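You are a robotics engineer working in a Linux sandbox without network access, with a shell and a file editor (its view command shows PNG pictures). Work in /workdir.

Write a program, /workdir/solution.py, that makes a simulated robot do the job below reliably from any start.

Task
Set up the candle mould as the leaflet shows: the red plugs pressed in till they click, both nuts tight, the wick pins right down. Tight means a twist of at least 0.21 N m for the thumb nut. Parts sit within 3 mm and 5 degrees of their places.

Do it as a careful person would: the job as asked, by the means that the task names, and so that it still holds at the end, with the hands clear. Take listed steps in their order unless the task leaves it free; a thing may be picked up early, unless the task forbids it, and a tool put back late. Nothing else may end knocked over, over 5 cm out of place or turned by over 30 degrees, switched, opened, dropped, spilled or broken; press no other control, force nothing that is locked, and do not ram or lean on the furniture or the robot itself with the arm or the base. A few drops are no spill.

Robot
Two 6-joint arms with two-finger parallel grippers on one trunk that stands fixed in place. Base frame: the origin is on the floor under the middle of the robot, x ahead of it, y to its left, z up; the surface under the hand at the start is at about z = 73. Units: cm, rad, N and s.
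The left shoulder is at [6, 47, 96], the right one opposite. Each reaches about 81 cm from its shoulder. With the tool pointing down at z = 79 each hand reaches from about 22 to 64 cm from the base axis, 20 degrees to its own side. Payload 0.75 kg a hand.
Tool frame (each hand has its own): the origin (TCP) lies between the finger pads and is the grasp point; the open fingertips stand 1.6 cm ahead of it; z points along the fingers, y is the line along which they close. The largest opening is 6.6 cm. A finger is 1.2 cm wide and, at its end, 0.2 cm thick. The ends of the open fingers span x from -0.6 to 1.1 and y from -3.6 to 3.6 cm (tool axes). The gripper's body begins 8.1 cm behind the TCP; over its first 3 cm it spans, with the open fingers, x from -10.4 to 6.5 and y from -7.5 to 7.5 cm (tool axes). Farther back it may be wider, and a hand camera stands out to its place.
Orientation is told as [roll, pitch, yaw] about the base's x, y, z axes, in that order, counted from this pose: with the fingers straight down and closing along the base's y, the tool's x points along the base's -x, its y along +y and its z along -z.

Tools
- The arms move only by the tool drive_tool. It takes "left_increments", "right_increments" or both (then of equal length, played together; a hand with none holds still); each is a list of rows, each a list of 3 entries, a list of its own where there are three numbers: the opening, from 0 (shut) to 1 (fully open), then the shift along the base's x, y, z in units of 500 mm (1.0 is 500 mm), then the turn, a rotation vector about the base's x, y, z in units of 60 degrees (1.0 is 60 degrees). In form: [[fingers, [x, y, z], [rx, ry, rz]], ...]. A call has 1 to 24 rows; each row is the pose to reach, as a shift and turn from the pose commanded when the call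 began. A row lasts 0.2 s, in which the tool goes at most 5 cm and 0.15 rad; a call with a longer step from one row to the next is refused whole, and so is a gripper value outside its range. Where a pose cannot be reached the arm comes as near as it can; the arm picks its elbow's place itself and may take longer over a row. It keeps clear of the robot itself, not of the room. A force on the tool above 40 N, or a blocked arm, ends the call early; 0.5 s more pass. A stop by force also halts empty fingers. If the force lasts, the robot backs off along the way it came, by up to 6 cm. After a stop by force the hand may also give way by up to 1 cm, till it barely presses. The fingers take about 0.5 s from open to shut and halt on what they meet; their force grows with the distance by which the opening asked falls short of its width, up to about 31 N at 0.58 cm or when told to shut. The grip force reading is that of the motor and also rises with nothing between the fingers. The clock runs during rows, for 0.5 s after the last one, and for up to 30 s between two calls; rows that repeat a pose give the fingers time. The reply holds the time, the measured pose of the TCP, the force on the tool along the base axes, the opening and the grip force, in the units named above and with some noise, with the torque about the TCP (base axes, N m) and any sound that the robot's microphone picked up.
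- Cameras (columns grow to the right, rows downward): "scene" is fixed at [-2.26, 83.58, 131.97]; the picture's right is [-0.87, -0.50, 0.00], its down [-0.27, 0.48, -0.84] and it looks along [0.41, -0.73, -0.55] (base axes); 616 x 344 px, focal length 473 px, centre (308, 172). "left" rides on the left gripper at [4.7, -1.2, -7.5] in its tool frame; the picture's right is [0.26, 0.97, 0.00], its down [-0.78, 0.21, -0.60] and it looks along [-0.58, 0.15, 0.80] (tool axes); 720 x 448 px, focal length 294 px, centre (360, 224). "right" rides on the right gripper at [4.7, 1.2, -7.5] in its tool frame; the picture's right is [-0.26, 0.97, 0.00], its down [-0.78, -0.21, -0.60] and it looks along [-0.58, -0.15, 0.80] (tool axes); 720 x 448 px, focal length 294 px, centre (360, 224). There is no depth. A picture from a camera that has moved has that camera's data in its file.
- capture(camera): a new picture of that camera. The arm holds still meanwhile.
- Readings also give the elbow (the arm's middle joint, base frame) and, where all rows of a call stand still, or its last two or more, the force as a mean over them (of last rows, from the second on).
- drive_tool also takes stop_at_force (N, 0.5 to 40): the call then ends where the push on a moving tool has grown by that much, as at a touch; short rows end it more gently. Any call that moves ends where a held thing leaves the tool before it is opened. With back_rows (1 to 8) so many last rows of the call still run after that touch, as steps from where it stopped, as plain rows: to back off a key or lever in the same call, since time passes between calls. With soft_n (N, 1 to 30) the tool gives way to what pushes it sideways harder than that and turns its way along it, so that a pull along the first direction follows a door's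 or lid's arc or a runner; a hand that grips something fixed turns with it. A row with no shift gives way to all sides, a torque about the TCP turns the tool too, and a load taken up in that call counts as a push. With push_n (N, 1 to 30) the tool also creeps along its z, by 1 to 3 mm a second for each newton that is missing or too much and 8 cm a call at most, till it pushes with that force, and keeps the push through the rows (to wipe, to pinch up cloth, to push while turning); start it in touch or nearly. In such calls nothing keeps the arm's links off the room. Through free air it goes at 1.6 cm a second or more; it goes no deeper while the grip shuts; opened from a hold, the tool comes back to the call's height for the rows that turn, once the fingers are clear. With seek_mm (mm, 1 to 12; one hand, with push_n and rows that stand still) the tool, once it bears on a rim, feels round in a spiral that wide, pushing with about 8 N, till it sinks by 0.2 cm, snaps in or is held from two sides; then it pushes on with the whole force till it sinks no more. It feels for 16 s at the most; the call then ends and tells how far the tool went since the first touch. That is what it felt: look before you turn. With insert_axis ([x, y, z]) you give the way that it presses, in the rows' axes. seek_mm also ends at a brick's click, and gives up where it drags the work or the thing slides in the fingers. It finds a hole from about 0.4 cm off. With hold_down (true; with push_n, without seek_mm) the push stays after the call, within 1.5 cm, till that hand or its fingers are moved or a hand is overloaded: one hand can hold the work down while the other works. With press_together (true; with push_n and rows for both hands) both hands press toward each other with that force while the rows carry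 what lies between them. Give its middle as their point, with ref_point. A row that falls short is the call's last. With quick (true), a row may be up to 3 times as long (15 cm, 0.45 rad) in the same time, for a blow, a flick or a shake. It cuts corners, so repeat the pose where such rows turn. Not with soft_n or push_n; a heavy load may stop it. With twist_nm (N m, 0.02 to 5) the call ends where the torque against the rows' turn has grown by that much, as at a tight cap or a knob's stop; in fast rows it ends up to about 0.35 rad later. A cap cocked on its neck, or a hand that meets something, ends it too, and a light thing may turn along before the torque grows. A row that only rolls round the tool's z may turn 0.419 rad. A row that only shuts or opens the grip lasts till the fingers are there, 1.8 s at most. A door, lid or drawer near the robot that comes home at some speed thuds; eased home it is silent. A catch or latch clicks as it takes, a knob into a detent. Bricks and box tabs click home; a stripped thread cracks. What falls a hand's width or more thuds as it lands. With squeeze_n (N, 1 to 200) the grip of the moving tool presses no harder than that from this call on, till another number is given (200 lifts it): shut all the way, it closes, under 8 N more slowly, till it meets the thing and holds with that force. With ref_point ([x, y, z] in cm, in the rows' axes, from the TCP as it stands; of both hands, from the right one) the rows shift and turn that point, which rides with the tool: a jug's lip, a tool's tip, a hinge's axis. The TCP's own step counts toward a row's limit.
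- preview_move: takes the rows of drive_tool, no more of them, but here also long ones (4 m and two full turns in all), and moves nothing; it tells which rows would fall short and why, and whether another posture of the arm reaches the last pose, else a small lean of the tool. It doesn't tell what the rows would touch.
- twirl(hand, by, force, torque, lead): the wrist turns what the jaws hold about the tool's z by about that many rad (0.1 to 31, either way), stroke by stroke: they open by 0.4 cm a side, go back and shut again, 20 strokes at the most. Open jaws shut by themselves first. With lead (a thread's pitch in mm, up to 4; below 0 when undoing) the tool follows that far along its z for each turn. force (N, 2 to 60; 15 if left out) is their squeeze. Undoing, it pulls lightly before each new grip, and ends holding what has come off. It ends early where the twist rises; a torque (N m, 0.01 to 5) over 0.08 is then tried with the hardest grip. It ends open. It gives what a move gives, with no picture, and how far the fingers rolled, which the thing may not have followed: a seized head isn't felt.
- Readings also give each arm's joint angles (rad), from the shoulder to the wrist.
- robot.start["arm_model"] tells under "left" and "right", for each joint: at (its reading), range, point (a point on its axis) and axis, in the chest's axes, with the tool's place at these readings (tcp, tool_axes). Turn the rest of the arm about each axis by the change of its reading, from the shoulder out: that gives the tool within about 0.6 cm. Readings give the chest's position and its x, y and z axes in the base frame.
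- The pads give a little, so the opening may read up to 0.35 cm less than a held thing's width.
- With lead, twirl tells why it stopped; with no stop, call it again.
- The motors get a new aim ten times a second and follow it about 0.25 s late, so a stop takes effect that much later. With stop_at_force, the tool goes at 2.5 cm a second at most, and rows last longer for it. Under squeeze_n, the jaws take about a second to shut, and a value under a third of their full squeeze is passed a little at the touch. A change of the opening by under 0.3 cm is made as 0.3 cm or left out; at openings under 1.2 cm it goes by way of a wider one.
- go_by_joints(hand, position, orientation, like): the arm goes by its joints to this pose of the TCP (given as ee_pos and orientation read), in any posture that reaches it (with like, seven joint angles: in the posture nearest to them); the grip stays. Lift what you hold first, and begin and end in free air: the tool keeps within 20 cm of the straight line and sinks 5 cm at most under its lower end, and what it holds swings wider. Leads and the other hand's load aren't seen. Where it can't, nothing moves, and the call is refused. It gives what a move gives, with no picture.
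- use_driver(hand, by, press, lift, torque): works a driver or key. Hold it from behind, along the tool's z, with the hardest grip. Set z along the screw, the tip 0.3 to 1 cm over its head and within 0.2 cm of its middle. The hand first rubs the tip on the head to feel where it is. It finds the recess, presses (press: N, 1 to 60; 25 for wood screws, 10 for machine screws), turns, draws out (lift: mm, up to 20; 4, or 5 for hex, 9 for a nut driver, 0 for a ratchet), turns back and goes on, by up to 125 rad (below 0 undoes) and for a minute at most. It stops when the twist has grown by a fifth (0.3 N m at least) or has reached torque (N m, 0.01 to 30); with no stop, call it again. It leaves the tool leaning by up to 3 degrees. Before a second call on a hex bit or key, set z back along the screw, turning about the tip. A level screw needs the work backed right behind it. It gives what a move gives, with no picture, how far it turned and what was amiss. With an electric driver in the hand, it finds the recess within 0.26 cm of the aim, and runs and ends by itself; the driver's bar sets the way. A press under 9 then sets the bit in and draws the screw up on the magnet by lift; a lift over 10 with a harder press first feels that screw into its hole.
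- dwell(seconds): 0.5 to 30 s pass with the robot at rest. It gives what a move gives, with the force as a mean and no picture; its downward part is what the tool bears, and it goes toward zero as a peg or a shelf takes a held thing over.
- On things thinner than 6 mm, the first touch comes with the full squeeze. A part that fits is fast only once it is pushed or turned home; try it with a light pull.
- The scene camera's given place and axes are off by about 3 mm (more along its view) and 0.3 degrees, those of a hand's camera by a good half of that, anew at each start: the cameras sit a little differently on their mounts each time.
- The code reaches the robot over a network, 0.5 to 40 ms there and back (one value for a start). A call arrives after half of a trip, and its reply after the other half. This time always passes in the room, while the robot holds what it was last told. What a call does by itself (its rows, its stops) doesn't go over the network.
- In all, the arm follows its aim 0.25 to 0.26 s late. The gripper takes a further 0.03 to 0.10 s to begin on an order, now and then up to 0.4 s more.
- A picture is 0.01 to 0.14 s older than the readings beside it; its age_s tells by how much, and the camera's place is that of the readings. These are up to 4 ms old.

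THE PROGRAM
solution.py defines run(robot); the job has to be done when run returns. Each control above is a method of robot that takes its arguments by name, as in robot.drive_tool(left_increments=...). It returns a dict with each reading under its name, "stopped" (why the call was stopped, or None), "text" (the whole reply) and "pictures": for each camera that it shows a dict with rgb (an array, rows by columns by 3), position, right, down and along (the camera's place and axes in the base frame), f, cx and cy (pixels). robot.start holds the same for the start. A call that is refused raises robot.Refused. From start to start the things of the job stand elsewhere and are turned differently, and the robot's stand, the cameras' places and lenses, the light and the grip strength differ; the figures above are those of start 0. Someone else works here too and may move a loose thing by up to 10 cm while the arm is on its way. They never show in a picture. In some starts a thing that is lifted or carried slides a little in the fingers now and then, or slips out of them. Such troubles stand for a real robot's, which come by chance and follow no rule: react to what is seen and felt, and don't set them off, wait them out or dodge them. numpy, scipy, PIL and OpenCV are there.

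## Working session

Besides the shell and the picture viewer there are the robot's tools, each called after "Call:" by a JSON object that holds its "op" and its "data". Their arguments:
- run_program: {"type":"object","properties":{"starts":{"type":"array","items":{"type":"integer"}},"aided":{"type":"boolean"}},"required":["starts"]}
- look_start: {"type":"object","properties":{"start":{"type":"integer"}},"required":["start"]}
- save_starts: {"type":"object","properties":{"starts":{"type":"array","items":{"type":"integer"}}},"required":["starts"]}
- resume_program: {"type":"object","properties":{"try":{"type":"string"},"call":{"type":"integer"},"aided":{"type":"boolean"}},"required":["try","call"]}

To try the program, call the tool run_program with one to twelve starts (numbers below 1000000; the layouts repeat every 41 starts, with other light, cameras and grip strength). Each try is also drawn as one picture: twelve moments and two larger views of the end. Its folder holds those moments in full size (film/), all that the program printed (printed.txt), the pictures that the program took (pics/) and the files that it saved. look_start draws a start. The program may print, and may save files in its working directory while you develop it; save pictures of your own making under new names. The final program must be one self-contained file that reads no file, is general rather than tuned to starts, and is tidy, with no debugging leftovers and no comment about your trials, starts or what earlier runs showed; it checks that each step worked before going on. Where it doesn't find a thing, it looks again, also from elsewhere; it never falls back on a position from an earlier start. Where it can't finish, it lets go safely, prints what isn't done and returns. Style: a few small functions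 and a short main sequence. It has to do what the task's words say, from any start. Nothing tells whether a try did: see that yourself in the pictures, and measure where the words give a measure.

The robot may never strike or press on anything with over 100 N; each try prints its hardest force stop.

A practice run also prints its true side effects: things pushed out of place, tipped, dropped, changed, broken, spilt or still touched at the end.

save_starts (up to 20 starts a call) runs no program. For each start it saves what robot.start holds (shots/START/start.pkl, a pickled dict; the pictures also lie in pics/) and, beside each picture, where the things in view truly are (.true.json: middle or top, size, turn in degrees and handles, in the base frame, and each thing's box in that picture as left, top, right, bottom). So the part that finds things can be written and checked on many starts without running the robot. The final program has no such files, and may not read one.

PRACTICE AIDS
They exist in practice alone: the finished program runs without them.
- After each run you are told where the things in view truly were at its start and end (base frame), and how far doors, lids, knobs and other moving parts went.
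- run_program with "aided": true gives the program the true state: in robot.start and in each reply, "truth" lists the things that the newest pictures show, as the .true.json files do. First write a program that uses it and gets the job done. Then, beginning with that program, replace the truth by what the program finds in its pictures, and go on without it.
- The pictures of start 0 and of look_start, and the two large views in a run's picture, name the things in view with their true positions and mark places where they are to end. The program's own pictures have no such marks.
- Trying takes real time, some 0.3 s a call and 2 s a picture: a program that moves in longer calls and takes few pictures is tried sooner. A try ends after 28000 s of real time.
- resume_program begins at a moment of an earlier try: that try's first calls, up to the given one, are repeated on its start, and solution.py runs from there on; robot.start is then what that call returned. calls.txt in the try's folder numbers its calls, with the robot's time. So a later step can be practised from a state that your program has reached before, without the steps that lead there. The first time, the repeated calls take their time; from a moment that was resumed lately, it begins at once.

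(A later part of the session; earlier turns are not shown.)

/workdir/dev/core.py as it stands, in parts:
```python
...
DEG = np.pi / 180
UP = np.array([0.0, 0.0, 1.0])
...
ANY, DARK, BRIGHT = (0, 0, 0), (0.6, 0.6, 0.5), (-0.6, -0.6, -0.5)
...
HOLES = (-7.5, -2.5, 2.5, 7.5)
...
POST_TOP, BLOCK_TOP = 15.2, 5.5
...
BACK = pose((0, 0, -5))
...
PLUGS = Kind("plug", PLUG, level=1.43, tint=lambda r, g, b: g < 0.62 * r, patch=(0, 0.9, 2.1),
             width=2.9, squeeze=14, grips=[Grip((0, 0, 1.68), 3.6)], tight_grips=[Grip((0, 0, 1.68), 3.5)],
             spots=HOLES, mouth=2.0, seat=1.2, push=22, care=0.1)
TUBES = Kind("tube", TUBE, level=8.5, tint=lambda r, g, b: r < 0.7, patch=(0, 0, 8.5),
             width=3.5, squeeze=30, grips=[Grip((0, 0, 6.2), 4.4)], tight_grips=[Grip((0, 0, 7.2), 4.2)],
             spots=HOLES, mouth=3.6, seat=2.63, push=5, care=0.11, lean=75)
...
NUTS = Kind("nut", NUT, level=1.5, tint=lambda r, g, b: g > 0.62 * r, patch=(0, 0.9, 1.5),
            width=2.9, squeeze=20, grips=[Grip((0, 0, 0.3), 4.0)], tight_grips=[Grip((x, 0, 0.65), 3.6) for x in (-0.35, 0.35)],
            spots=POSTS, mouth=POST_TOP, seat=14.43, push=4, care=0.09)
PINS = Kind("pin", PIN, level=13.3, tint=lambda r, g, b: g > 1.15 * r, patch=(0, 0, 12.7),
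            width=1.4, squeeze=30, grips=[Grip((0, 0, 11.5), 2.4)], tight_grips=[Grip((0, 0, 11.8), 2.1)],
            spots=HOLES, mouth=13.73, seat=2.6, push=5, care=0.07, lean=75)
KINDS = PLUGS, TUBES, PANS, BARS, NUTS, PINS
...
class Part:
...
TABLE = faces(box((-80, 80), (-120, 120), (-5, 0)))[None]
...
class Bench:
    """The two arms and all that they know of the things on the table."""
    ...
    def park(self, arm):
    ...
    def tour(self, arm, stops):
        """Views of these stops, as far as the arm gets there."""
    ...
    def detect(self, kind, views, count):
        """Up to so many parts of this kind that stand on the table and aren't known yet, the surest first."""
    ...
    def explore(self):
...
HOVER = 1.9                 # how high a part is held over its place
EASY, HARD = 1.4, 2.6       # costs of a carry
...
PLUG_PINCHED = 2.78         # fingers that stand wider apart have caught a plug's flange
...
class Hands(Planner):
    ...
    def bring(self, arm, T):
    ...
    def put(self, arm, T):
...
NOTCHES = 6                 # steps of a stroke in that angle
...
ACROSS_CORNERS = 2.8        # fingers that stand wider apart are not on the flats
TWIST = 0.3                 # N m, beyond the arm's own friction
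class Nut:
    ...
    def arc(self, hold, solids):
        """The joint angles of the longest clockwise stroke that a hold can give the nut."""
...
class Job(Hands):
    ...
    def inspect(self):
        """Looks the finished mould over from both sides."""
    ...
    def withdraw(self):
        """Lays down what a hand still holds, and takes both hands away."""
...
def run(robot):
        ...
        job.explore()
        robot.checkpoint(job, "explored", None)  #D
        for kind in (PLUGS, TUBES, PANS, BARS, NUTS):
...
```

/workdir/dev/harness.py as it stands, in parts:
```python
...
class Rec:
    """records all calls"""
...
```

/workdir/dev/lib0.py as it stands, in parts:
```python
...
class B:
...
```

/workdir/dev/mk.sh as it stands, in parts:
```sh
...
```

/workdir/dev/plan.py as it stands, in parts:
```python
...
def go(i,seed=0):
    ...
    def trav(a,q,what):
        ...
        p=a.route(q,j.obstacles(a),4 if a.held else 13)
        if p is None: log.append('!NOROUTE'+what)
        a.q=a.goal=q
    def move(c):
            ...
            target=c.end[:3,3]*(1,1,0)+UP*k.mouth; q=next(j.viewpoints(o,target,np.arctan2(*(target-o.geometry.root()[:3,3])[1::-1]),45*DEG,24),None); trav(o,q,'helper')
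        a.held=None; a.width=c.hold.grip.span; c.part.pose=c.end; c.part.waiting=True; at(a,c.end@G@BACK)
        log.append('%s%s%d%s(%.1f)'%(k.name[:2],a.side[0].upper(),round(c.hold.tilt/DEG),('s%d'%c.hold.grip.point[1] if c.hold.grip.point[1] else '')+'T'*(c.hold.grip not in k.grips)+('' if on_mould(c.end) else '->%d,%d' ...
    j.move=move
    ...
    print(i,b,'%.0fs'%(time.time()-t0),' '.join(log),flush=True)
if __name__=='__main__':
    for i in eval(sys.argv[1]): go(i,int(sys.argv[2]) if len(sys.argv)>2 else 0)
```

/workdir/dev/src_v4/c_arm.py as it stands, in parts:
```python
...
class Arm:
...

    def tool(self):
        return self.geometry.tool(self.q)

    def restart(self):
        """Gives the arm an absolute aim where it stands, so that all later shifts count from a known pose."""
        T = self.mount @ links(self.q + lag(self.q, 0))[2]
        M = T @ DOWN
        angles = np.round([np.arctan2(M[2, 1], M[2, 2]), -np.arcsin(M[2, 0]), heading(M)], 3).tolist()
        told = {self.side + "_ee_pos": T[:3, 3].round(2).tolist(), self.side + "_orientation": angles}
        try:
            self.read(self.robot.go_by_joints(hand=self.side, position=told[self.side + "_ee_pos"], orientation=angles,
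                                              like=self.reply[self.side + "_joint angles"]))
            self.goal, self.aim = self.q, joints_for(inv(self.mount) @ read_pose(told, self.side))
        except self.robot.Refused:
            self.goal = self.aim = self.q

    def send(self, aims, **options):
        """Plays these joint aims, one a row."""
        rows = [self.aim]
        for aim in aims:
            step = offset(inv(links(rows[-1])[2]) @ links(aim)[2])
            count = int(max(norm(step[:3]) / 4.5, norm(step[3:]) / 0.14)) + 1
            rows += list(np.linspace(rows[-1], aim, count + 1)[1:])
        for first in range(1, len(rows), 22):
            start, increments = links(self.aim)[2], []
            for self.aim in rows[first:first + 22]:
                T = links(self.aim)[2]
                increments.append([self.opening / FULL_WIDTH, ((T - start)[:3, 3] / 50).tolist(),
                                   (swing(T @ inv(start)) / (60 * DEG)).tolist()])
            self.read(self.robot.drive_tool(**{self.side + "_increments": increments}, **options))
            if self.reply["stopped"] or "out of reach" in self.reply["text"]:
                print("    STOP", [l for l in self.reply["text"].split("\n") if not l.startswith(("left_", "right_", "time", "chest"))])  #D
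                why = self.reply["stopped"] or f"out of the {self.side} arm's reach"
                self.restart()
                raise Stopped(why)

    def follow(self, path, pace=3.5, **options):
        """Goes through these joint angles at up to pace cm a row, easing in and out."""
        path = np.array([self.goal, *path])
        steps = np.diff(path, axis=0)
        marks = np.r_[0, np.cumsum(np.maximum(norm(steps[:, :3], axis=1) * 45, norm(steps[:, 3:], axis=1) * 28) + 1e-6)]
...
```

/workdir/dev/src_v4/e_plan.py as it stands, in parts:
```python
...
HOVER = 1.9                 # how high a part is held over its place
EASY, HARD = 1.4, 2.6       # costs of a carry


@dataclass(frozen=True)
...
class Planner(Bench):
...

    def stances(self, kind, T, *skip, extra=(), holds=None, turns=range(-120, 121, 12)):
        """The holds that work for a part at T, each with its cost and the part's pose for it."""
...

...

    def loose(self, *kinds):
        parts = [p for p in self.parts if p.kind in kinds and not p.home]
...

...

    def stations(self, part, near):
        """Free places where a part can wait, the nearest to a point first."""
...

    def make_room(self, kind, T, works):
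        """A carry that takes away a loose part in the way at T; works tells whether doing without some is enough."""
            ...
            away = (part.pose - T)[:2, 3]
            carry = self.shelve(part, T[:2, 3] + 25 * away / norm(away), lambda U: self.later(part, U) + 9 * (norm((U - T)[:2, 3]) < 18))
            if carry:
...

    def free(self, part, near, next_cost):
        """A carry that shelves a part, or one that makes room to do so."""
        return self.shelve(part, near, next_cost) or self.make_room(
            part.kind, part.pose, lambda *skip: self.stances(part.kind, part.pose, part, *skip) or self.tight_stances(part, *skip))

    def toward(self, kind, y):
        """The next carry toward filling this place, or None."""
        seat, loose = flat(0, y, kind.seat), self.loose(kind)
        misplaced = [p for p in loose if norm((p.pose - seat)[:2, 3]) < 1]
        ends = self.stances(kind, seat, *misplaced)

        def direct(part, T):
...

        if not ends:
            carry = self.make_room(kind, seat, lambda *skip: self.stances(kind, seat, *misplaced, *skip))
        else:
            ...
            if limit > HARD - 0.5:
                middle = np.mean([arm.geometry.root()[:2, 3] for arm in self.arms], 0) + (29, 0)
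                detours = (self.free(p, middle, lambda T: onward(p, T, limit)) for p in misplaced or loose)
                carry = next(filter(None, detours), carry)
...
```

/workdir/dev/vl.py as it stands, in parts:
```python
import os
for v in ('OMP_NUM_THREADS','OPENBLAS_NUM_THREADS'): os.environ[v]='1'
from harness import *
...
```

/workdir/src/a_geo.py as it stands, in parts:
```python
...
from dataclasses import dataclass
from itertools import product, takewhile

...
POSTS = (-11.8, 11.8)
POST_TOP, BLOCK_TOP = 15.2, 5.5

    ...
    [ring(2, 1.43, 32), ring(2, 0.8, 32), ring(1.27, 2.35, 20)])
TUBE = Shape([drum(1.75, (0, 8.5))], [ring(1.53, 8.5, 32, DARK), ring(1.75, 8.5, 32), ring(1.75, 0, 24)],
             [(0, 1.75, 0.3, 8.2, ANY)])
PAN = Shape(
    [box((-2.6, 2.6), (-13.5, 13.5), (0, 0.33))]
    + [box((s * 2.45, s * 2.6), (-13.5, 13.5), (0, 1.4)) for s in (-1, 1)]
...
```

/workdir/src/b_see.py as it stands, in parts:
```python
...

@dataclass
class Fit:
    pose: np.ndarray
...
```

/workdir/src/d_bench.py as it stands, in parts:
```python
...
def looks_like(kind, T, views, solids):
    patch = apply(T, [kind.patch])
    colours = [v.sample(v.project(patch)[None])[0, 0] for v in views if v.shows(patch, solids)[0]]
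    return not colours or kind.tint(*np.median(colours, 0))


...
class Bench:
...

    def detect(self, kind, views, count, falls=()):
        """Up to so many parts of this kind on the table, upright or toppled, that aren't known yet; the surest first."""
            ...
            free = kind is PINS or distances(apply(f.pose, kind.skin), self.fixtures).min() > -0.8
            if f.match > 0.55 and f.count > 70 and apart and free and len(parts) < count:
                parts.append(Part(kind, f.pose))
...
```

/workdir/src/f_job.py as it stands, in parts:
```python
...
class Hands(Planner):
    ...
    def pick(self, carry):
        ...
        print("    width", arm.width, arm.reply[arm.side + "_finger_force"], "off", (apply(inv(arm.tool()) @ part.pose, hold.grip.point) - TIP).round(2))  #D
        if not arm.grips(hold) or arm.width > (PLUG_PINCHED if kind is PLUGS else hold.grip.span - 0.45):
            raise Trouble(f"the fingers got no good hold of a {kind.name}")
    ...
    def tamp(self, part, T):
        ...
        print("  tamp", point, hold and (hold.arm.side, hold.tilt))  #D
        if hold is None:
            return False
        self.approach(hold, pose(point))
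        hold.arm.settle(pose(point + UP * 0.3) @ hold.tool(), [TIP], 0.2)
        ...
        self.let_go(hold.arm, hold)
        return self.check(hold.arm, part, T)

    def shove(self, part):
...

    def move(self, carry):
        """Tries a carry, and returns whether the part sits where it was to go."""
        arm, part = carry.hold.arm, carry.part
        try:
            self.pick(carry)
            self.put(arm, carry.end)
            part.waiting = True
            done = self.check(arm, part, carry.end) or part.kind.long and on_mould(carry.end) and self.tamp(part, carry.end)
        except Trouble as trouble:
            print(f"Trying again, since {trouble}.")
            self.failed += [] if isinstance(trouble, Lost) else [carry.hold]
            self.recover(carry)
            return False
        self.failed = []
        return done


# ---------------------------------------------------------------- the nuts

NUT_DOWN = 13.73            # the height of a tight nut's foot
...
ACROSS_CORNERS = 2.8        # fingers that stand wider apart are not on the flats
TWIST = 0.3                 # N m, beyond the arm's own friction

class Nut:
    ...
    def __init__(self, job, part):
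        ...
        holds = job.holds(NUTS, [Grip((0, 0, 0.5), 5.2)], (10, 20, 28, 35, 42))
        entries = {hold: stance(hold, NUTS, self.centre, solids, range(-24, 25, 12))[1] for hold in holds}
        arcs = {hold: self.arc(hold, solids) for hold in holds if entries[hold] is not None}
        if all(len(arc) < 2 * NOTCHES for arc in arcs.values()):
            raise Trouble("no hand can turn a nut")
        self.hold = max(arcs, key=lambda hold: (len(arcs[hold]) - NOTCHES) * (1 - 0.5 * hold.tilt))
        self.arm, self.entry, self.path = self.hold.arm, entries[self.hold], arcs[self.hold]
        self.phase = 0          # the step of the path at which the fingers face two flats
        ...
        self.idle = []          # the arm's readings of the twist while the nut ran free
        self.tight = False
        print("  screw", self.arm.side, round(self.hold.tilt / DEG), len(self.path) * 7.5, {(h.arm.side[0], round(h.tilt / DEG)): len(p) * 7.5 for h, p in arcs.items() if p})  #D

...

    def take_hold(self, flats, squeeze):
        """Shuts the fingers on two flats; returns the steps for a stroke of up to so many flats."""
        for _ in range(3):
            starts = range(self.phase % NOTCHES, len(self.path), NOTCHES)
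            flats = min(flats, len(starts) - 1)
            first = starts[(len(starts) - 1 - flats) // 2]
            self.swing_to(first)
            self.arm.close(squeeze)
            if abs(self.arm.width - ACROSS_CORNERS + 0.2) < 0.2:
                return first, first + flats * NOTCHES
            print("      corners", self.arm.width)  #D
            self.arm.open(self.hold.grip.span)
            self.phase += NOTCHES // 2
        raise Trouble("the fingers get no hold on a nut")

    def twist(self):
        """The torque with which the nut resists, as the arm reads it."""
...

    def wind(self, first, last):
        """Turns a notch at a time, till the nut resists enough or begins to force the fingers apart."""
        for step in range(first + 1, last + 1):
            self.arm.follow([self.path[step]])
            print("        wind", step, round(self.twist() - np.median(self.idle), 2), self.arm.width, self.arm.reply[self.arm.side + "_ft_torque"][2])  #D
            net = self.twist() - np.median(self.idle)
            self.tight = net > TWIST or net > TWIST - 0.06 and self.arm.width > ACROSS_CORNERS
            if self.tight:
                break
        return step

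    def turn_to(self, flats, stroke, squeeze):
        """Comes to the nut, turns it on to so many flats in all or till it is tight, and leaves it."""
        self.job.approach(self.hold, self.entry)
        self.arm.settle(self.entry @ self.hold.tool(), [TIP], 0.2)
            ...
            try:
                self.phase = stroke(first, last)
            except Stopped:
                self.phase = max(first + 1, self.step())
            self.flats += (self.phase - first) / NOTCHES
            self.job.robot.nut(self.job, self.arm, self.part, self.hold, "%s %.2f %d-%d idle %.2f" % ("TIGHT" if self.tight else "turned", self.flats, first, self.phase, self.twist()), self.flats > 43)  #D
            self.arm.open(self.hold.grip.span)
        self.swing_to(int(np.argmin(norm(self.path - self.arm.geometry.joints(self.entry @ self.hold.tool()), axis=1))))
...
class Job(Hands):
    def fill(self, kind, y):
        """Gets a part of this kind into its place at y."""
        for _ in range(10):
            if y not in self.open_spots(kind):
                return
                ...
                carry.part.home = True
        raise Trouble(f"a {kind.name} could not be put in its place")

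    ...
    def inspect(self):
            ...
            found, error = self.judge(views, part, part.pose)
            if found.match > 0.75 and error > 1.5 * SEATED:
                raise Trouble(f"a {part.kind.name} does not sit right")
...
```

```bash
cd /workdir; cat > dev/ed.py <<'E'
def sub(f,a,b,n=1):
    s=open(f).read(); assert s.count(a)>=1,(f,a); assert n==0 or s.count(a)==n,(f,a,s.count(a)); open(f,'w').write(s.replace(a,b))
def between(f,a,b,new):
    s=open(f).read(); assert s.count(a)==1,(f,a,s.count(a)); i=s.index(a); k=s.index(b,i); open(f,'w').write(s[:i]+new+s[k:])
A,B,C,D,P,J=['/workdir/src/'+n+'.py' for n in('a_geo','b_see','c_arm','d_bench','e_plan','f_job')]
E
cd dev; python - <<'E'
from ed import *
between(P,'''    def tool(self):
        """The tool's pose in the part's frame."""''','''@dataclass
class Carry''','''    def tool(self):
        return self.grip.tool(self.tilt)


def rise(kind, T):
    """How far a part at T has to rise to come free."""
    return max(0, (kind.mouth if on_mould(T) else BLOCK_TOP * (kind is PINS and upright(T))) - T[2, 3])


def guises(kind, T, outward, turns):
    """The poses that a part at T has as well by its symmetry, each with what it costs to grip it so."""
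    if kind.long:
        return [(0, flat(*T[:3, 3], heading(T) + half)) for half in (0, np.pi)]
    if abs(T[2, 2]) > 0.9:
        flip = about(1, np.pi * (T[2, 2] < 0))
        return [(abs(t) / 100, flat(*T[:3, 3], outward + t * DEG) @ flip) for t in sorted(turns, key=abs)]
    T = T @ about(2, np.arctan2(T[2, 1], T[2, 0]))
    ends = [T, T @ pose(UP * TUBE_LENGTH) @ about(1, np.pi)] if kind is TUBES else [T]
    return [(abs(t) / 25, end @ about(2, half + t * DEG)) for t in (0, -15, 15, -30, 30) for half in (0, np.pi) for end in ends]


def stance(hold, kind, T, solids, poses):
    """The cost and the best of its poses for a hold to grip a part at T, let it go and lift it."""
    arm, best, grip = hold.arm, (np.inf, None), hold.tool()
    for cost, turned in poses:
        tool = turned @ grip
        lean = np.arccos(np.clip(-tool[2, 2], -1, 1))
        cost += hold.grip.cost + 0.4 * lean ** 2 + 0.3 * (tool[2, 0] > 0.02)
        if cost >= best[0] or lean > 76 * DEG:
            continue
        way = [tool, tool @ BACK] + [pose(UP * z) @ tool for z in np.linspace(1, rise(kind, T) + HOVER, 3)]
        joints = list(takewhile(lambda q: q is not None, (arm.geometry.joints(P, 1 if on_mould(T) else 0.45) for P in way)))
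        if len(joints) < len(way) or arm.gaps(joints[0], solids, hold.grip.span, False).min() < 0.12:
            continue
        gap = min(arm.gaps(q, solids, hold.grip.span, False).min() for q in joints[1:])
        _, _, elbow, _, wrist, _ = np.min(joints, 0)
        cost += 2 * max(0, 1.2 - gap) + 2 * max(0, 0.85 - elbow) + max(0, 0.6 - wrist)
        if gap > 0.2 and cost < best[0]:
            best = cost, turned
    return best


''')
between(P,'''    def stances(self''','''    def loose(self''','''    def pinches(self, kind):
        return [Hold(arm, grip, t * DEG) for arm in self.arms for grip in kind.pinches for t in range(-175, 181, 5)]

    def stances(self, kind, T, *skip, extra=(), holds=None, turns=range(-120, 121, 12)):
        """The holds that work for a part at T, each with its cost and the part's pose for it."""
        if holds is None:
            holds = self.holds(kind, kind.grips, TILTS) if upright(T) else self.pinches(kind)
        solids = np.vstack([TABLE, self.solids(*skip), *extra])
        poses = {arm: guises(kind, T, bearing(arm.geometry.root(), T[:3, 3]), turns) for arm in self.arms}
        table = {hold: stance(hold, kind, T, solids, poses[hold.arm]) for hold in holds if hold not in self.failed}
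        return {hold: entry for hold, entry in table.items() if entry[1] is not None}

    def starts(self, part, *skip):
        """The stances in which a part can be picked up; if it is hard to get at, the best few of a closer search."""
        table = self.stances(part.kind, part.pose, part, *skip)
        if table or not upright(part.pose):
            return table
        holds = self.holds(part.kind, part.kind.tight_grips, range(-30, 76, 5))
        table = self.stances(part.kind, part.pose, part, *skip, holds=holds, turns=range(-180, 180, 3))
        return dict(sorted(table.items(), key=lambda item: item[1][0])[:8])

''')
sub(P,"EASY, HARD = 1.4, 2.6       # costs of a carry\n","EASY, HARD = 1.4, 2.6       # costs of a carry\nTILTS = (-30, -15, 0, 10, 20, 28, 35, 42, 50, 58, 66)\n")
between(P,'''    def stations(self''','''    def make_room(self''','''    def middle(self):
        """The point of the table that both arms reach best."""
        return np.mean([arm.geometry.root()[:2, 3] for arm in self.arms], 0) + (29, 0)

    def places(self, part, near, attitudes):
        """Free places on the table for a part in these attitudes, the nearest to a point first."""
        solids, (low, high), margin = self.solids(part), self.work_area, 10 * part.kind.long
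        points = [(x, y) for x in np.arange(low[0], 7, 2) for y in np.arange(low[1] + margin, high[1] - margin, 2)
                  if abs(y) > 21 + margin or x < -10]
        tried = [part.pose[:2, 3]]
        for point in sorted(np.array(points), key=lambda point: norm(point - near)):
            if len(tried) < 16 and all(norm(point - other) > 4.5 for other in tried):
                free = [flat(*point) @ T for T in attitudes
                        if distances(apply(flat(*point) @ T, part.kind.skin), solids).min() > 2]
                tried += [point] * bool(free)
                yield from free

    def stations(self, part, near):
        """Where a part can wait upright, the nearest to a point first: a pin only in an empty tube."""
        if part.kind is not PINS:
            return self.places(part, near, [np.eye(4)])
        taken = [p.pose[1, 3] for p in self.parts if p.kind is PINS and on_mould(p.pose)]
        return [flat(0, y, PINS.seat) for y in sorted(HOLES, key=lambda y: abs(y - near[1])) if all(abs(y - t) > 1 for t in taken)]

    def shelve(self, part, stations, next_cost):
        """A carry that takes a part to one of these stations; next_cost tells what the step after that would cost."""
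        starts, best, lowest = self.starts(part), None, np.inf
        for T in stations if starts else ():
            carry = cheapest(part, starts, self.stances(part.kind, T, part, holds=starts))
            cost = carry.cost + next_cost(T) if carry else np.inf
            if cost < lowest:
                best, lowest = carry, cost
            if lowest < lowest_cost(starts) + 2 * EASY:
                break
        return best

    def relay(self, part):
        """A carry that lays a toppled part down so that the next one can stand it up."""
        kind, ends = part.kind, {}
        for T in islice(self.stations(part, self.middle()), 4):
            ends |= self.stances(kind, T, part, holds=self.pinches(kind))
        lying = self.places(part, self.middle(), headings(0, 360, 30, kind.fallen(kind.falls[0])))
        return self.shelve(part, lying, lambda T: lowest_cost(self.stances(kind, T, part, holds=ends)))

''')
sub(P,'''            carry = self.shelve(part, T[:2, 3] + 25 * away / norm(away), lambda U: self.later(part, U) + 9 * (norm((U - T)[:2, 3]) < 18))''',
'''            stations = self.stations(part, T[:2, 3] + 25 * away / norm(away))
            carry = self.shelve(part, stations, lambda U: self.later(part, U) + 9 * (norm((U - T)[:2, 3]) < 18))''')
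between(P,'''    def free(self''','''    def toward(self''','''    def free(self, part, near, next_cost):
        """A carry that stands a part at a station, or one that prepares for that."""
        return (self.shelve(part, self.stations(part, near), next_cost)
                or (None if upright(part.pose) else self.relay(part))
                or self.make_room(part.kind, part.pose, lambda *skip: self.starts(part, *skip)))

''')
sub(P,'''        ends = self.stances(kind, seat, *misplaced)
''','''        toppled = [p for p in loose if not upright(p.pose)]
        ends = self.stances(kind, seat, *misplaced)
''')
sub(P,'''        if not ends:
            carry''','''        if toppled:
            carry = self.free(toppled[0], self.middle() * (kind is not PINS) + (0, y), lambda T: min(onward(toppled[0], T, np.inf), HARD))
        elif not ends:
            carry''')
sub(P,'''                middle = np.mean([arm.geometry.root()[:2, 3] for arm in self.arms], 0) + (29, 0)
                detours = (self.free(p, middle, lambda''','''                detours = (self.free(p, self.middle(), lambda''')
sub(A,"from itertools import product, takewhile","from itertools import islice, product, takewhile")
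sub(A,'''TUBE = Shape([drum(1.75, (0, 8.5))], [ring(1.53, 8.5, 32, DARK), ring(1.75, 8.5, 32), ring(1.75, 0, 24)],
             [(0, 1.75, 0.3, 8.2, ANY)])''','''TUBE = Shape(
    [drum(1.75, (0, TUBE_LENGTH))],
    [ring(1.53, TUBE_LENGTH, 32, DARK), ring(1.75, TUBE_LENGTH, 32), ring(1.75, 0, 24)],
    [(0, 1.75, 0.3, TUBE_LENGTH - 0.3, ANY)])''')
sub(A,"POST_TOP, BLOCK_TOP = 15.2, 5.5","POST_TOP, BLOCK_TOP, TUBE_LENGTH = 15.2, 5.5, 8.5")
# job
sub(J,'''        entries = {hold: stance(hold, NUTS, self.centre, solids, range(-24, 25, 12))[1] for hold in holds}
        arcs = {hold: self.arc(hold, solids) for hold in holds if entries[hold] is not None}
''','''        entries = job.stances(NUTS, self.centre, part, holds=holds, turns=range(-24, 25, 12))
        arcs = {hold: self.arc(hold, solids) for hold in entries}
''')
sub(J,"entries[self.hold], arcs","entries[self.hold][1], arcs")
sub(J,"arm.width > (PLUG_PINCHED if kind is PLUGS else hold.grip.span - 0.45)","arm.width > (PLUG_PINCHED if kind is PLUGS and upright(part.pose) else hold.grip.span - 0.45)")
between(J,'''    def move(self, carry)''','''# ---------------------------------------------------------------- the nuts''','''    def move(self, carry):
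        """Tries a carry, and notes where the part is after it."""
        arm, part = carry.hold.arm, carry.part
        try:
            self.pick(carry)
            self.put(arm, carry.end)
            part.waiting = True
            if not (upright(carry.start) or on_mould(carry.end)):
                self.find_anew(part)
            elif not self.check(arm, part, carry.end) and part.kind.long and on_mould(carry.end):
                self.tamp(part, carry.end)
            self.failed = []
        except Trouble as trouble:
            print(f"Trying again, since {trouble}.")
            self.failed += [] if isinstance(trouble, Lost) else [carry.hold]
            self.recover(carry)


''')
sub(J,'''        if hold is None:
            return False
        self.approach(hold, pose(point))''','''        if hold is None:
            return
        self.approach(hold, pose(point))''')
sub(J,"        return self.check(hold.arm, part, T)\n","        self.check(hold.arm, part, T)\n")
between(J,'''        for _ in range(10):
            if y not in''','''        raise Trouble(f"a {kind.name} could not be put''','''        for _ in range(14):
            for part in self.loose(kind):
                part.home = np.allclose(part.pose[:3, 2:], [(0, 0), (0, y), (1, kind.seat)])
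            if y not in self.open_spots(kind):
                return
            carry = self.toward(kind, y)
            if carry:
                self.move(carry)
            else:
                self.retreat(kind)
''')
# nuts
between(J,'''    def take_hold(self''','''    def twist(self''','''    def take_hold(self, flats, squeeze):
        """Shuts the fingers on the nut; returns the steps for a stroke of up to so many flats."""
        starts = range(self.phase % NOTCHES, len(self.path), NOTCHES)
        flats = min(flats, len(starts) - 1)
        first = starts[(len(starts) - 1 - flats) // 2]
        self.swing_to(first)
        self.arm.close(squeeze)
        if abs(self.arm.width - ACROSS_CORNERS) > 0.4:
            self.arm.open(self.hold.grip.span)
            raise Trouble("the fingers get no hold on a nut")
        return first, first + flats * NOTCHES

''')
between(J,'''    def wind(self''','''    def turn_to(self''','''    def wind(self, first, last):
        """Turns a notch at a time, till the nut resists enough or begins to force the fingers apart."""
        narrowest = self.arm.width
        for step in range(first + 1, last + 1):
            self.arm.follow([self.path[step]])
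            print("        wind", step, round(self.twist() - np.median(self.idle), 2), self.arm.width, self.arm.reply[self.arm.side + "_ft_torque"][2])  #D
            self.twists.append(self.twist() - np.median(self.idle))
            narrowest = min(narrowest, self.arm.width)
            self.tight = np.mean(self.twists[-3:]) > TWIST - 0.05 * (self.arm.width > narrowest + 0.1)
            if self.tight:
                break
        return step

''')
sub(J,'''            try:
                self.phase = stroke(first, last)
            except Stopped:
                self.phase = max(first + 1, self.step())
            self.flats += (self.phase - first) / NOTCHES
''','''            try:
                last = stroke(first, last)
            except Stopped:
                last = max(first + 1, self.step())
            self.flats += (last - first) / NOTCHES
            self.phase = last + (self.arm.width > ACROSS_CORNERS)
''')
sub(J,'''        self.tight = False
        print("  screw"''','''        self.twists = [0, 0]    # and what it read beyond those since
        self.tight = False
        print("  screw"''')
sub(J,"TWIST = 0.3 ","TWIST = 0.29")
sub(J,'''if found.match > 0.75 and error''','''if found.match > 0.75 and found.count > 40 and error''')
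E
bash mk.sh; sed -i "s/c.part.pose=c.end; c.part.waiting=True/c.part.pose=c.end; c.part.waiting=True/" plan.py; timeout 500 python plan.py '[0,3,5,12,39]'; timeout 100 python dryrun.py 12 | tail -5
```

```text
   (made up tube )
  screw left 10 285.0 {('l', 10): 285.0, ('l', 20): 285.0, ('l', 28): 285.0, ('l', 35): 255.0}
  screw right 42 135.0 {('l', 28): 75.0, ('l', 35): 105.0, ('l', 42): 105.0, ('r', 20): 90.0, ('r', 28): 120.0, ('r', 35): 120.0, ('r', 42): 135.0}
0 (50, 10) 21s baL10s-2->-10,0(1.8) plL20(0.5) plL10(0.4) plL0(0.4) plL35(1.2) tuL20(0.7) tuR50(1.4) tuR50(1.6) tuR35(1.4) paL10(0.1) baL42s-11(4.2) nuL35(0.8) nuL0(0.0) [l10:277] [r42:127] piR42(2.4) piL35(0.8) piR66(1.9) piR50(1.4) piR66(1.9)
  screw left 10 285.0 {('l', 10): 285.0, ('l', 20): 285.0, ('l', 28): 240.0, ('l', 35): 225.0, ('r', 20): 75.0, ('r', 28): 105.0, ('r', 35): 120.0, ('r', 42): 135.0}
  screw right 10 285.0 {('l', 42): 30.0, ('r', 10): 285.0, ('r', 20): 285.0, ('r', 28): 285.0, ('r', 35): 285.0}
3 (40, -5) 27s nuL0T->-13,19(1.8) plL35(0.9) plL20(0.7) plL35(1.7) plL28(2.0) tuR10(1.3) tuR10(0.4) tuR0(0.1) tuR0(0.2) paL0s-11(2.0) baR42s-8->-11,1(3.8) baR0(0.4) nuL42(1.4) nuL0(0.1) [l10:277] [r10:277] piR28(0.7) piR20(0.6) piR10(0.5) piR0(0.1)
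  screw left 10 240.0 {('l', 10): 240.0, ('l', 20): 210.0, ('l', 28): 195.0, ('l', 35): 195.0}
  screw right 10 240.0 {('r', 10): 240.0, ('r', 20): 210.0, ('r', 28): 195.0, ('r', 35): 195.0}
5 (50, 0) 35s tuR66->-13,-17(3.5) tuR10->-17,-21(0.1) nuL40T->-13,24(2.7) plL42(1.1) plL28(0.8) plR42(1.1) plL42(1.3) tuR42(1.0) tuR28(0.7) tuR20(0.5) tuR10(0.5) paL35(0.6) baL42s-11->-11,4(4.1) baR35(0.6) nuL10->-15,0(0.4) nuR10(0.1) nuL10(0.0) [l10:232] [r10:232] piR50(1.3) piR42(1.2) piR35(0.8) piR28(0.6)
  screw left 42 135.0 {('l', 20): 75.0, ('l', 28): 105.0, ('l', 35): 120.0, ('l', 42): 135.0}
  screw right 10 195.0 {('r', 10): 195.0, ('r', 20): 180.0, ('r', 28): 180.0, ('r', 35): 180.0, ('r', 42): 180.0}
12 (55, -5) 20s tuR66->-10,-20(1.7) plL10->-10,15(0.0) plR35(0.9) plL10->-10,15(0.0) plR35(0.7) plL42(2.2) plL42(2.1) baR10->-10,3(0.0) tuR35(1.0) tuR28(0.6) tuR20(0.7) tuR20(0.9) paR35(0.7) baR42(2.2) nuR20(0.1) nuL35(0.5) [l42:127] [r10:187] piR50(1.3) piR42(1.0) piR35(0.7) piR35(1.1)
  shove 1 4.902056115388719 [[ -5.26702182 -14.69766974   0.3       ]
 [ -5.1622715   -8.69652776   0.3       ]] ('right', 0.5235987755982988, np.float64(-0.02059474327723132))
  screw left 10 255.0 {('l', 10): 255.0, ('l', 20): 210.0, ('l', 28): 195.0, ('l', 35): 195.0, ('r', 28): 60.0, ('r', 35): 90.0, ('r', 42): 105.0}
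  screw right 10 285.0 {('r', 10): 285.0, ('r', 20): 285.0, ('r', 28): 285.0, ('r', 35): 270.0}
39 (45, -5) 24s plR35(1.1) plR28(0.7) plL42(1.2) plL35(1.6) tuR20(0.5) tuR10(0.3) tuR10(0.1) tuR0(0.4) paR10(0.0) SHOVEr baL20s-11->-14,1(4.2) baR10(0.0) nuL20->-10,5(0.6) nuR20(0.3) nuL10(0.0) [l10:247] [r10:277] piR35(0.8) piR20(0.7) piR20(0.6) piR10(0.3)
    check pin [-0.  0.  0.] [0. 0. 0.] 0.9 0.9 100 error 0.0
    check pin [0. 0. 0.] [ 0.  0. -0.] 0.9 0.9 100 error 0.0
    check pin [0. 0. 0.] [ 0.  0. -0.] 0.9 0.9 100 error 0.0
    check pin [-0.  0.  0.] [ 0.  0. -0.] 0.9 0.9 100 error 0.0
The candle mould is set up.
```

```bash
cd /workdir/dev; python - <<'E'
from ed import *
sub(P,"self.middle() * (kind is not PINS) + (0, y), lambda","(self.middle()[0], y), lambda")
E
bash mk.sh; cat > plan2.py <<'E'
"""offline planner test: toppled parts"""
import os
for v in ('OMP_NUM_THREADS','OPENBLAS_NUM_THREADS'): os.environ[v]='1'
from plan import *
def go2(i,kind,angle,seed):
    j,b=world(i,seed); rng=np.random.default_rng(seed*100+i); log=[]; t0=time.time()
    for k in KINDS[:KINDS.index(kind)]:
        for p,y in zip([p for p in j.parts if p.kind is k],k.spots): p.pose=flat(0,y,k.seat); p.home=True
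    ps=[p for p in j.parts if p.kind is kind]; rng.shuffle(ps); n=rng.integers(len(ps))
    side=np.sign(sum(p.pose[1,3] for p in ps)); spots=sorted(kind.spots,key=lambda y:y*side)
    for p,y in zip(ps[:n],spots): p.pose=flat(0,y,kind.seat); p.home=True
    p=ps[n]; src=p.pose[:2,3]
    while True:
        xy=src+(np.array([0,spots[n]])-src)*rng.uniform(0,.6)+rng.normal(0,5,2)
        T=flat(*xy,0,rng.uniform(0,2*np.pi))@kind.fallen(angle)
        if distances(apply(T,kind.skin),j.solids(p)).min()>0: break
    p.pose=T; gap=distances(apply(T,kind.skin),j.solids(p)).min()
    def at(a,T): a.q=a.goal=a.geometry.joints(T)
    def trav(a,q,what):
        if q is None: log.append('!NOIK'+what); return
        p=a.route(q,j.obstacles(a),4 if a.held else 13)
        if p is None: log.append('!NOROUTE'+what)
        a.q=a.goal=q
    def move(c):
        a=c.hold.arm; k=c.part.kind; o=j.other(a)
        if abs(o.q-o.rest).max()>.05: trav(o,o.rest,'park')
        G=c.hold.tool(); a.width=c.hold.grip.span; trav(a,a.geometry.joints(c.start@G@BACK),'pick'); a.held=c.part; a.grip=inv(G); a.width=c.hold.grip.span-1
        at(a,pose(UP*(rise(k,c.start)+HOVER))@c.start@G); trav(a,a.geometry.joints(pose(UP*(rise(k,c.end)+HOVER))@c.end@G),'bring')
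        a.held=None; a.width=c.hold.grip.span; c.part.pose=c.end; c.part.waiting=True; at(a,c.end@G@BACK)
        log.append('%s%s%d%s(%.1f)'%(k.name[:2],a.side[0].upper(),round(c.hold.tilt/DEG),('d%.1f'%c.hold.grip.depth if isinstance(c.hold.grip,Pinch) else '')+('' if on_mould(c.end) else '->%d,%d@%d'%(*c.end[:2,3],np.arccos(np.clip(c.end[2,2],-1,1))/DEG+.5)),c.cost))
    j.move=move; j.shove=lambda p:False
    try: j.fill(kind,spots[n])
    except Trouble as e: log.append('FAIL '+str(e))
    print(i,b,kind.name,angle,xy.round(),'hd',round(bearing(T,apply(T,UP))/DEG),'gap %.1f'%gap,'%.0fs'%(time.time()-t0),' '.join(log),flush=True)
if __name__=='__main__':
    for i in eval(sys.argv[1]):
        for kind in eval(sys.argv[2]):
            for a in kind.falls: go2(i,kind,a,int(sys.argv[3]))
E
(timeout 560 python plan2.py 'range(0,10)' '[TUBES,PINS]' 1 > o1.txt &  timeout 560 python plan2.py 'range(10,20)' '[PLUGS,NUTS]' 1 > o2.txt; wait); grep -hv 'made up' o1.txt o2.txt
```

```text
0 (50, 10) tube 90 [ -6. -19.] hd -76 gap 1.3 5s tuL55d0.8->-12,2@0(2.3) tuL20(0.7)
0 (50, 10) pin 87.4 [  3. -26.] hd -53 gap 1.9 7s piR-90d0.2->-28,-10@87(3.4) piL-70d0.2(2.6) piL20(0.6)
1 (50, -10) tube 90 [ -6. -38.] hd -65 gap 6.5 3s tuR65d0.8->-10,8@0(1.0) tuR20(0.1)
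1 (50, -10) pin 87.4 [12. -5.] hd -58 gap 1.3 3s FAIL there is no way to bring a pin to its place
2 (45, -5) tube 90 [ -8. -27.] hd -27 gap 2.5 3s tuR65d0.8->-3,-21@0(1.3) tuR0(0.4)
2 (45, -5) pin 87.4 [  5. -20.] hd -27 gap 0.3 2s FAIL there is no way to bring a pin to its place
3 (40, -5) tube 90 [ -9. -36.] hd 158 gap 3.8 4s tuR75d0.8->-11,19@0(2.5) tuR10(1.2)
3 (40, -5) pin 87.4 [ -1. -14.] hd -14 gap 0.1 5s FAIL there is no way to bring a pin to its place
4 (50, 5) tube 90 [ 7. -6.] hd 97 gap 0.8 7s FAIL there is no way to bring a tube to its place
4 (50, 5) pin 87.4 [ 6. -3.] hd 96 gap 1.3 2s FAIL there is no way to bring a pin to its place
5 (50, 0) tube 90 [ -1. -16.] hd 75 gap 0.2 4s tuR-30d0.8->-15,-17@0(0.8) tuR10(0.4)
5 (50, 0) pin 87.4 [ 8. -8.] hd 103 gap 0.3 2s FAIL there is no way to bring a pin to its place
6 (45, -10) tube 90 [ -6. -17.] hd 20 gap 1.2 7s tuR-60d0.8->-16,-20@0(2.8) tuR10(0.4)
6 (45, -10) pin 87.4 [ -0. -19.] hd 54 gap 3.4 8s piR120d0.2->-16,5@87(1.6) piL45d0.2(1.6)
7 (50, 5) tube 90 [ -2. -28.] hd 28 gap 5.0 4s tuR75d0.8->-15,5@0(1.9) tuL10(0.1)
7 (50, 5) pin 87.4 [ 7. -9.] hd 113 gap 0.6 2s FAIL there is no way to bring a pin to its place
8 (45, 0) tube 90 [ -4. -20.] hd 37 gap 2.0 13s tuR90d0.8->-14,14@90(1.6) tuL-55d0.8->-11,18@0(1.3) tuR28(0.8)
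8 (45, 0) pin 87.4 [-6. -6.] hd -2 gap 1.3 8s piR115d0.2->-11,-11@87(1.0) piL45d0.2(2.3)
9 (45, 10) tube 90 [-12. -17.] hd 0 gap 0.6 3s tuR70d0.8->-11,-20@0(1.3) tuL20(0.5)
9 (45, 10) pin 87.4 [ -2. -16.] hd 70 gap 1.3 5s piR140d0.2->-11,-22@87(0.8) piL70d0.2(1.2)
10 (40, -5) plug 90 [-7. 37.] hd 160 gap 10.6 4s plL-45d0.5->-4,27@0(3.0) plL10(0.2)
10 (40, -5) plug 180 [-7. 37.] hd 0 gap 10.6 7s plL135d0.5->-11,16@90(1.5) plL45d0.5->-2,21@0(1.1) plL10(0.1)
10 (40, -5) nut 90 [ 0. 20.] hd 86 gap 4.2 3s nuL50d0.3->-10,11@0(1.0) nuL10(0.2)
10 (40, -5) nut 180 [ 0. 20.] hd 0 gap 4.4 26s nuL-135d-0.1->-10,16@90(3.4) nuL50d0.3->-10,11@0(1.1) nuL10(0.2)
11 (45, 0) plug 90 [-12.  19.] hd 39 gap 1.3 2s plL50d0.5->-10,-12@0(1.7) plL28(0.7)
11 (45, 0) plug 180 [-12.  19.] hd 0 gap 1.1 9s plL-130d0.5->-16,12@90(1.2) plL50d0.5->-10,-12@0(1.5) plL28(0.7)
11 (45, 0) nut 90 [ 3. 22.] hd -84 gap 0.2 14s nuL-90d0.3->-10,-1@90(1.8) nuL45d0.3->-10,-12@0(2.3) nuR10(0.4)
11 (45, 0) nut 180 [ 3. 22.] hd 0 gap 0.3 22s nuL-130d-0.1->-14,10@90(3.3) nuL45d0.3->-10,-12@0(1.6) nuR10(0.4)
12 (55, -5) plug 90 [-8. 14.] hd 179 gap 0.8 1s plL45d0.5->-18,17@0(1.5) plR35(0.7)
12 (55, -5) plug 180 [-8. 14.] hd 0 gap 0.8 5s plR-130d0.5->-18,14@90(1.6) plL50d0.5->-14,17@0(1.2) plR35(0.5)
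12 (55, -5) nut 90 [-11.   1.] hd 28 gap 5.2 12s nuR-90d0.3->-19,4@90(0.0) nuL-45d0.3->-18,9@0(2.5) nuR10(0.1)
12 (55, -5) nut 180 [-11.   1.] hd 90 gap 5.1 11s nuR-135d-0.1->-18,4@90(2.6) nuL45d0.3->-18,-6@0(1.4) nuR10(0.1)
13 (45, 0) plug 90 [-15.  10.] hd -72 gap 0.0 8s plR-40d0.5->-17,-21@0(1.5) plR-30(1.8)
13 (45, 0) plug 180 [-7. 23.] hd 0 gap 2.1 8s plL135d0.5->-14,22@90(1.8) plL45d0.5->-9,23@0(1.0) plL28(0.8)
13 (45, 0) nut 90 [-8.  4.] hd 103 gap 2.9 3s nuL45d0.3->-11,-11@0(2.1) nuR10(0.2)
13 (45, 0) nut 180 [-8.  4.] hd 0 gap 2.9 14s nuR-135d-0.1->-11,-2@90(2.8) nuL45d0.3->-11,-11@0(1.3) nuR10(0.2)
14 (50, -5) plug 90 [-6. 21.] hd -128 gap 3.8 2s plL55d0.5->-19,-4@0(1.2) plR42(1.3)
14 (50, -5) plug 180 [-6. 21.] hd 0 gap 3.8 9s plL-130d0.5->-18,0@90(1.1) plR50d0.5->-15,21@0(2.4) plR35(1.0)
14 (50, -5) nut 90 [-4. 30.] hd -141 gap 15.3 2s nuL50d0.3->-15,11@0(1.1) nuL20(0.3)
14 (50, -5) nut 180 [-4. 30.] hd 0 gap 15.2 13s nuL150d-0.1->-15,6@90(2.4) nuR50d0.3->-15,11@0(1.7) nuL20(0.3)
15 (40, 0) plug 90 [-8. 21.] hd 42 gap 5.3 2s plL-30d0.5->-13,17@0(1.0) plL0(0.1)
15 (40, 0) plug 180 [-8. 21.] hd 0 gap 5.2 7s plL135d0.5->-11,16@90(1.3) plL45d0.5->-5,21@0(1.2) plL0(0.1)
15 (40, 0) nut 90 [ 2. 28.] hd 0 gap 10.7 2s nuL50d0.3->-11,11@0(1.2) nuL10(0.2)
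15 (40, 0) nut 180 [ 2. 28.] hd 0 gap 10.5 20s nuL145d-0.1->-11,12@90(2.3) nuL55d0.3->-11,7@0(1.4) nuL10(0.1)
16 (50, -15) plug 90 [-8. 17.] hd 114 gap 0.2 6s plL-80d0.5->-12,18@90(0.0) plL45d0.5->-14,7@0(1.2) plR28(0.8)
16 (50, -15) plug 180 [ 0. 19.] hd 0 gap 0.4 7s plL-135d0.5->-12,20@90(1.3) plR-35d0.5->-10,-16@0(1.4) plR42(1.0)
16 (50, -15) nut 90 [ 9. -2.] hd -177 gap 2.2 7s FAIL there is no way to bring a nut to its place
16 (50, -15) nut 180 [ 9. -2.] hd 0 gap 1.7 8s FAIL there is no way to bring a nut to its place
17 (50, -5) plug 90 [ 5. 16.] hd 47 gap 1.1 7s plL-65d0.5->-12,19@90(0.9) plL50d0.5->-9,23@0(1.7) plR42(1.3)
17 (50, -5) plug 180 [ 5. 16.] hd 0 gap 0.8 7s plL-125d0.5->-12,19@90(1.4) plL55d0.5->0,21@0(1.1) plR42(1.3)
17 (50, -5) nut 90 [-12.  18.] hd -175 gap 5.9 2s nuL-45d0.3->-15,11@0(2.0) nuL10(0.4)
17 (50, -5) nut 180 [-12.  18.] hd 0 gap 6.1 13s nuR-135d-0.1->-15,4@90(2.7) nuL55d0.3->-15,11@0(1.3) nuL10(0.4)
18 (55, 0) plug 90 [-12.  28.] hd 13 gap 7.9 1s plL50d0.5->-11,6@0(1.2) plL35(1.4)
18 (55, 0) plug 180 [-12.  28.] hd 0 gap 8.0 7s plL-125d0.5->-19,-14@90(1.4) plR50d0.5->-11,6@0(1.2) plL35(1.4)
18 (55, 0) nut 90 [-5. 23.] hd 158 gap 7.9 2s nuL45d0.3->-19,12@0(1.4) nuL20(0.4)
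18 (55, 0) nut 180 [-5. 23.] hd 0 gap 7.9 12s nuL-130d-0.1->-19,1@90(2.5) nuR45d0.3->-19,12@0(1.2) nuL20(0.4)
19 (45, 10) plug 90 [-5. 21.] hd -8 gap 4.9 2s plL45d0.5->-10,17@0(1.8) plL10(0.4)
19 (45, 10) plug 180 [-5. 21.] hd 0 gap 5.0 8s plL140d0.5->-16,-25@90(1.6) plR-40d0.5->-12,-18@0(1.7) plL10(0.5)
19 (45, 10) nut 90 [-3. 17.] hd -88 gap 2.9 15s nuL95d0.3->-9,-10@90(2.4) nuL-45d0.3->-10,11@0(1.8) nuL10(0.7)
19 (45, 10) nut 180 [-3. 17.] hd 0 gap 2.0 16s nuL140d-0.1->-10,-9@90(3.6) nuR45d0.3->-14,7@0(1.3) nuL0(0.0)
```

```bash
cd /workdir/dev; cat >> harness.py <<'E'
class Dropper(Rec):
    """lets the held part fall in the middle of a move, to practise the recovery"""
    row=None
    def drive_tool(s,**k):
        call=Rec.__getattr__(s,'drive_tool'); key=[x for x in k if x.endswith('increments')][0]; rows=k[key]
        if s.row is None or rows[0][0]>0 or 'squeeze_n' in k: return call(**k)
        if len(rows)<=s.row+1: s.row=max(0,s.row-len(rows)); return call(**k)
        call(**{key:[[1.0*(i>=s.row),*r[1:]] for i,r in enumerate(rows[:s.row+4])]}); s.row=None
        r=call(**{key:[[0,[0,0,0],[0,0,0]]]}); r['stopped']='dropped on purpose'; return r
E
cat > sol_drop.py <<'E'
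import os
for v in ('OMP_NUM_THREADS','OPENBLAS_NUM_THREADS'): os.environ[v]='1'
import sys; sys.path.insert(0,'/workdir/dev')
import core, traceback
from harness import *
from core import *
cv2.setNumThreads(1)
def job(r):
    j=Job(r); j.explore(); r.checkpoint(j,'explored',None); rng=np.random.default_rng(int(abs(j.arms[0].q[0]*1e6+j.parts[0].pose[0,3]*1e4)))
    log=open('views.pkl','wb'); old=Bench.look
    def look(j,arm):
        v=old(j,arm); a=j.arms[0]; o=(a.mount[:3,3]-a.geometry.root()[:3,3]); o=np.array([round((o[0]-.2)/5)*5+.2,round(o[1]/5)*5,73])
        import inspect
        pickle.dump(dict(n=r.n,side=arm.side,camera=v.camera,screens=v.screens,lens=arm.lens,width=arm.width,why=[f.function for f in inspect.stack()[1:5]],held=arm.held and arm.held.kind.name,grip=arm.grip,
            parts=[(p.kind.name,p.pose,p.home,any(p is a.held for a in j.arms)) for p in j.parts],fixtures=j.fixtures,other=j.other(arm).solids(),origin=o,truth=r.truth,png=dict(rgb=cv2.imencode('.png',v.rgb)[1],f=v.focal,cx=v.centre[0]+.5,cy=v.centre[1]+.5)),log); log.flush()
        return v
    Bench.look=look
    def search(j,near):
        views=[]
        for arm in sorted(j.arms,key=lambda a:norm(a.geometry.root()[:2,3]-near[:2])):
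            outward=bearing(arm.geometry.root(),near); j.park(j.other(arm))
            views+=j.tour(arm,[(*near[:2],outward/DEG+turn,0) for turn in (-50,0,50)])
            n=len(j.parts); j.parts+=j.detect(j.due,views,1,j.due.falls)
            if len(j.parts)>n: return
        print('NOT FOUND',j.due.name)
    Bench.search=search
    todo=[]
    for k,n in ((PLUGS,3),(NUTS,2),(TUBES,1),(PINS,4)): todo+=j.loose(k)[-n:]
    for part in todo:
        k=j.due=part.kind; seat=flat(0,rng.choice(k.spots),k.seat); starts=j.stances(k,part.pose,part)
        c=cheapest(part,starts,j.stances(k,seat,holds=starts)) or cheapest(part,starts,j.stances(k,flat(-12,0),holds=starts))
        if not c: continue
        try:
            j.pick(c); r.row=int(rng.integers(2,8)); print('DROP',k.name,'row',r.row); j.bring(c.hold.arm,pose(UP*(rise(k,c.end)+HOVER))@c.end); r.row=None; j.put(c.hold.arm,c.end)
        except Trouble as t:
            r.row=None; print('  trouble',t,c.hold.arm.tool()[:3,3])
            try: j.recover(c)
            except Trouble as t: print('RECOVER',t)
    r.checkpoint(j,'dropped',None)
    for _ in range(6):
        T=[p for p in j.parts if not upright(p.pose) and p.kind is not PINS]
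        c=next(filter(None,(j.free(p,j.middle(),lambda T:0) for p in T)),None)
        if not c: break
        j.due=c.part.kind; print('RIGHT',c.part.kind.name,round(c.start[2,2],1),'->',round(c.end[2,2],1),round(c.hold.tilt/DEG),c.hold.grip.depth); j.move(c)
    j.withdraw()
def run(robot):
    r=Dropper(robot); so=sys.stdout; sys.stdout=open('log.txt','w',buffering=1)
    try: job(r)
    except Exception: traceback.print_exc(file=sys.stdout); raise
    finally: sys.stdout=so
E
cp sol_drop.py ../solution.py; cat > t19.py <<'E'
from vl import *
import time
for r,ns,kind in (('026_start59',(261,263,265),'tube'),('026_start59',(278,280,282),'tube'),('026_start74',(341,343,345),'nut'),('026_start74',(350,352,354),'nut')):
    D=[d for d in load(r) if d['n'] in ns]; V=[view(d) for d in D]
    class J(Bench):
        def __init__(s): s.parts=[Part(KN[k],T) for k,T,h,held in D[-1]['parts']]; s.fixtures=D[-1]['fixtures']; s.arms=[]
    t=time.time(); J().detect(KN[kind],V,3,KN[kind].falls); print(time.time()-t,true(D[-1],kind))
E
python t19.py
```

```text
  found tube [ 8.55 10.04 -0.  ] [0. 0. 1.] 0.63 78
3.2091095447540283 [(array([ -0.3, -43.2,   4.2]), -169.0, 0), (array([-20.9, -22.8,   1.7]), -15.0, 90), (array([0.1, 2.5, 6.9]), 165.0, 0), (array([0. , 7.5, 6.9]), 167.0, 0)]
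  found tube [  2.31 -41.88   1.77] [0.87 0.5  0.  ] 0.81 176
  found tube [  9.69 -37.63   1.77] [-0.86 -0.5  -0.  ] 0.76 284
3.080272674560547 [(array([  6. , -39.7,   1.7]), 120.0, 90), (array([-20.9, -22.8,   1.7]), -15.0, 90), (array([0.1, 2.5, 6.9]), 165.0, 0), (array([0. , 7.5, 6.9]), 167.0, 0)]
  found nut [-11.99   1.91   1.51] [ 0. -0. -1.] 0.88 250
  found nut [  5.4  -18.27   1.49] [-1.    0.06 -0.  ] 0.61 81
2.644361734390259 [(array([ 6.4, 21. ,  0.7]), -101.0, 0), (array([-12. ,   1.9,   0.7]), -100.0, 180)]
  found nut [-11.99   1.9    1.53] [ 0.  0. -1.] 0.89 250
2.7210330963134766 [(array([ 6.4, 21. ,  0.7]), -101.0, 0), (array([-12. ,   1.9,   0.7]), -100.0, 180)]
```

```bash
cd /workdir/dev; python - <<'E'
from ed import *
sub(D,'''    patch = apply(T, [kind.patch])
    colours = [v.sample(v.project(patch)[None])[0, 0] for v in views if v.shows(patch, solids)[0]]
    return not colours or kind.tint(*np.median(colours, 0))
''','''    """Whether the views show the colour of this kind of part at T. A lying tube has none: it mirrors the room."""
    patch = apply(T, [kind.patch if upright(T) else kind.pinches[0].point])
    colours = [v.sample(v.project(patch)[None])[0, 0] for v in views if v.shows(patch, solids)[0]]
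    return not colours or kind is TUBES and not upright(T) or kind.tint(*np.median(colours, 0))
''')
sub(D,"def detect(self, kind, views, count, falls=()):","def detect(self, kind, views, count, falls=(), sure=0.55):")
sub(D,"if f.match > 0.55 and f.count > 70","if f.match > sure and f.count > 70")
E
bash mk.sh; python t19.py; sed -i 's/j.detect(j.due,views,1,j.due.falls)/j.detect(j.due,views,1,j.due.falls,.68)/' sol_drop.py; cp sol_drop.py ../solution.py
```

```text
  found tube [ 8.55 10.04 -0.  ] [0. 0. 1.] 0.63 78
3.1151137351989746 [(array([ -0.3, -43.2,   4.2]), -169.0, 0), (array([-20.9, -22.8,   1.7]), -15.0, 90), (array([0.1, 2.5, 6.9]), 165.0, 0), (array([0. , 7.5, 6.9]), 167.0, 0)]
  found tube [  9.69 -37.63   1.77] [-0.86 -0.5  -0.  ] 0.76 284
  found tube [  2.3  -41.73   1.74] [0.89 0.45 0.  ] 0.58 175
2.9303674697875977 [(array([  6. , -39.7,   1.7]), 120.0, 90), (array([-20.9, -22.8,   1.7]), -15.0, 90), (array([0.1, 2.5, 6.9]), 165.0, 0), (array([0. , 7.5, 6.9]), 167.0, 0)]
  found nut [-12.     1.83  -0.07] [-0. -0.  1.] 0.77 208
  found nut [  5.4  -18.28   1.49] [-1.    0.06 -0.  ] 0.57 81
2.5232961177825928 [(array([ 6.4, 21. ,  0.7]), -101.0, 0), (array([-12. ,   1.9,   0.7]), -100.0, 180)]
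  found nut [-12.03   1.85  -0.07] [-0. -0.  1.] 0.81 208
2.5810844898223877 [(array([ 6.4, 21. ,  0.7]), -101.0, 0), (array([-12. ,   1.9,   0.7]), -100.0, 180)]
```

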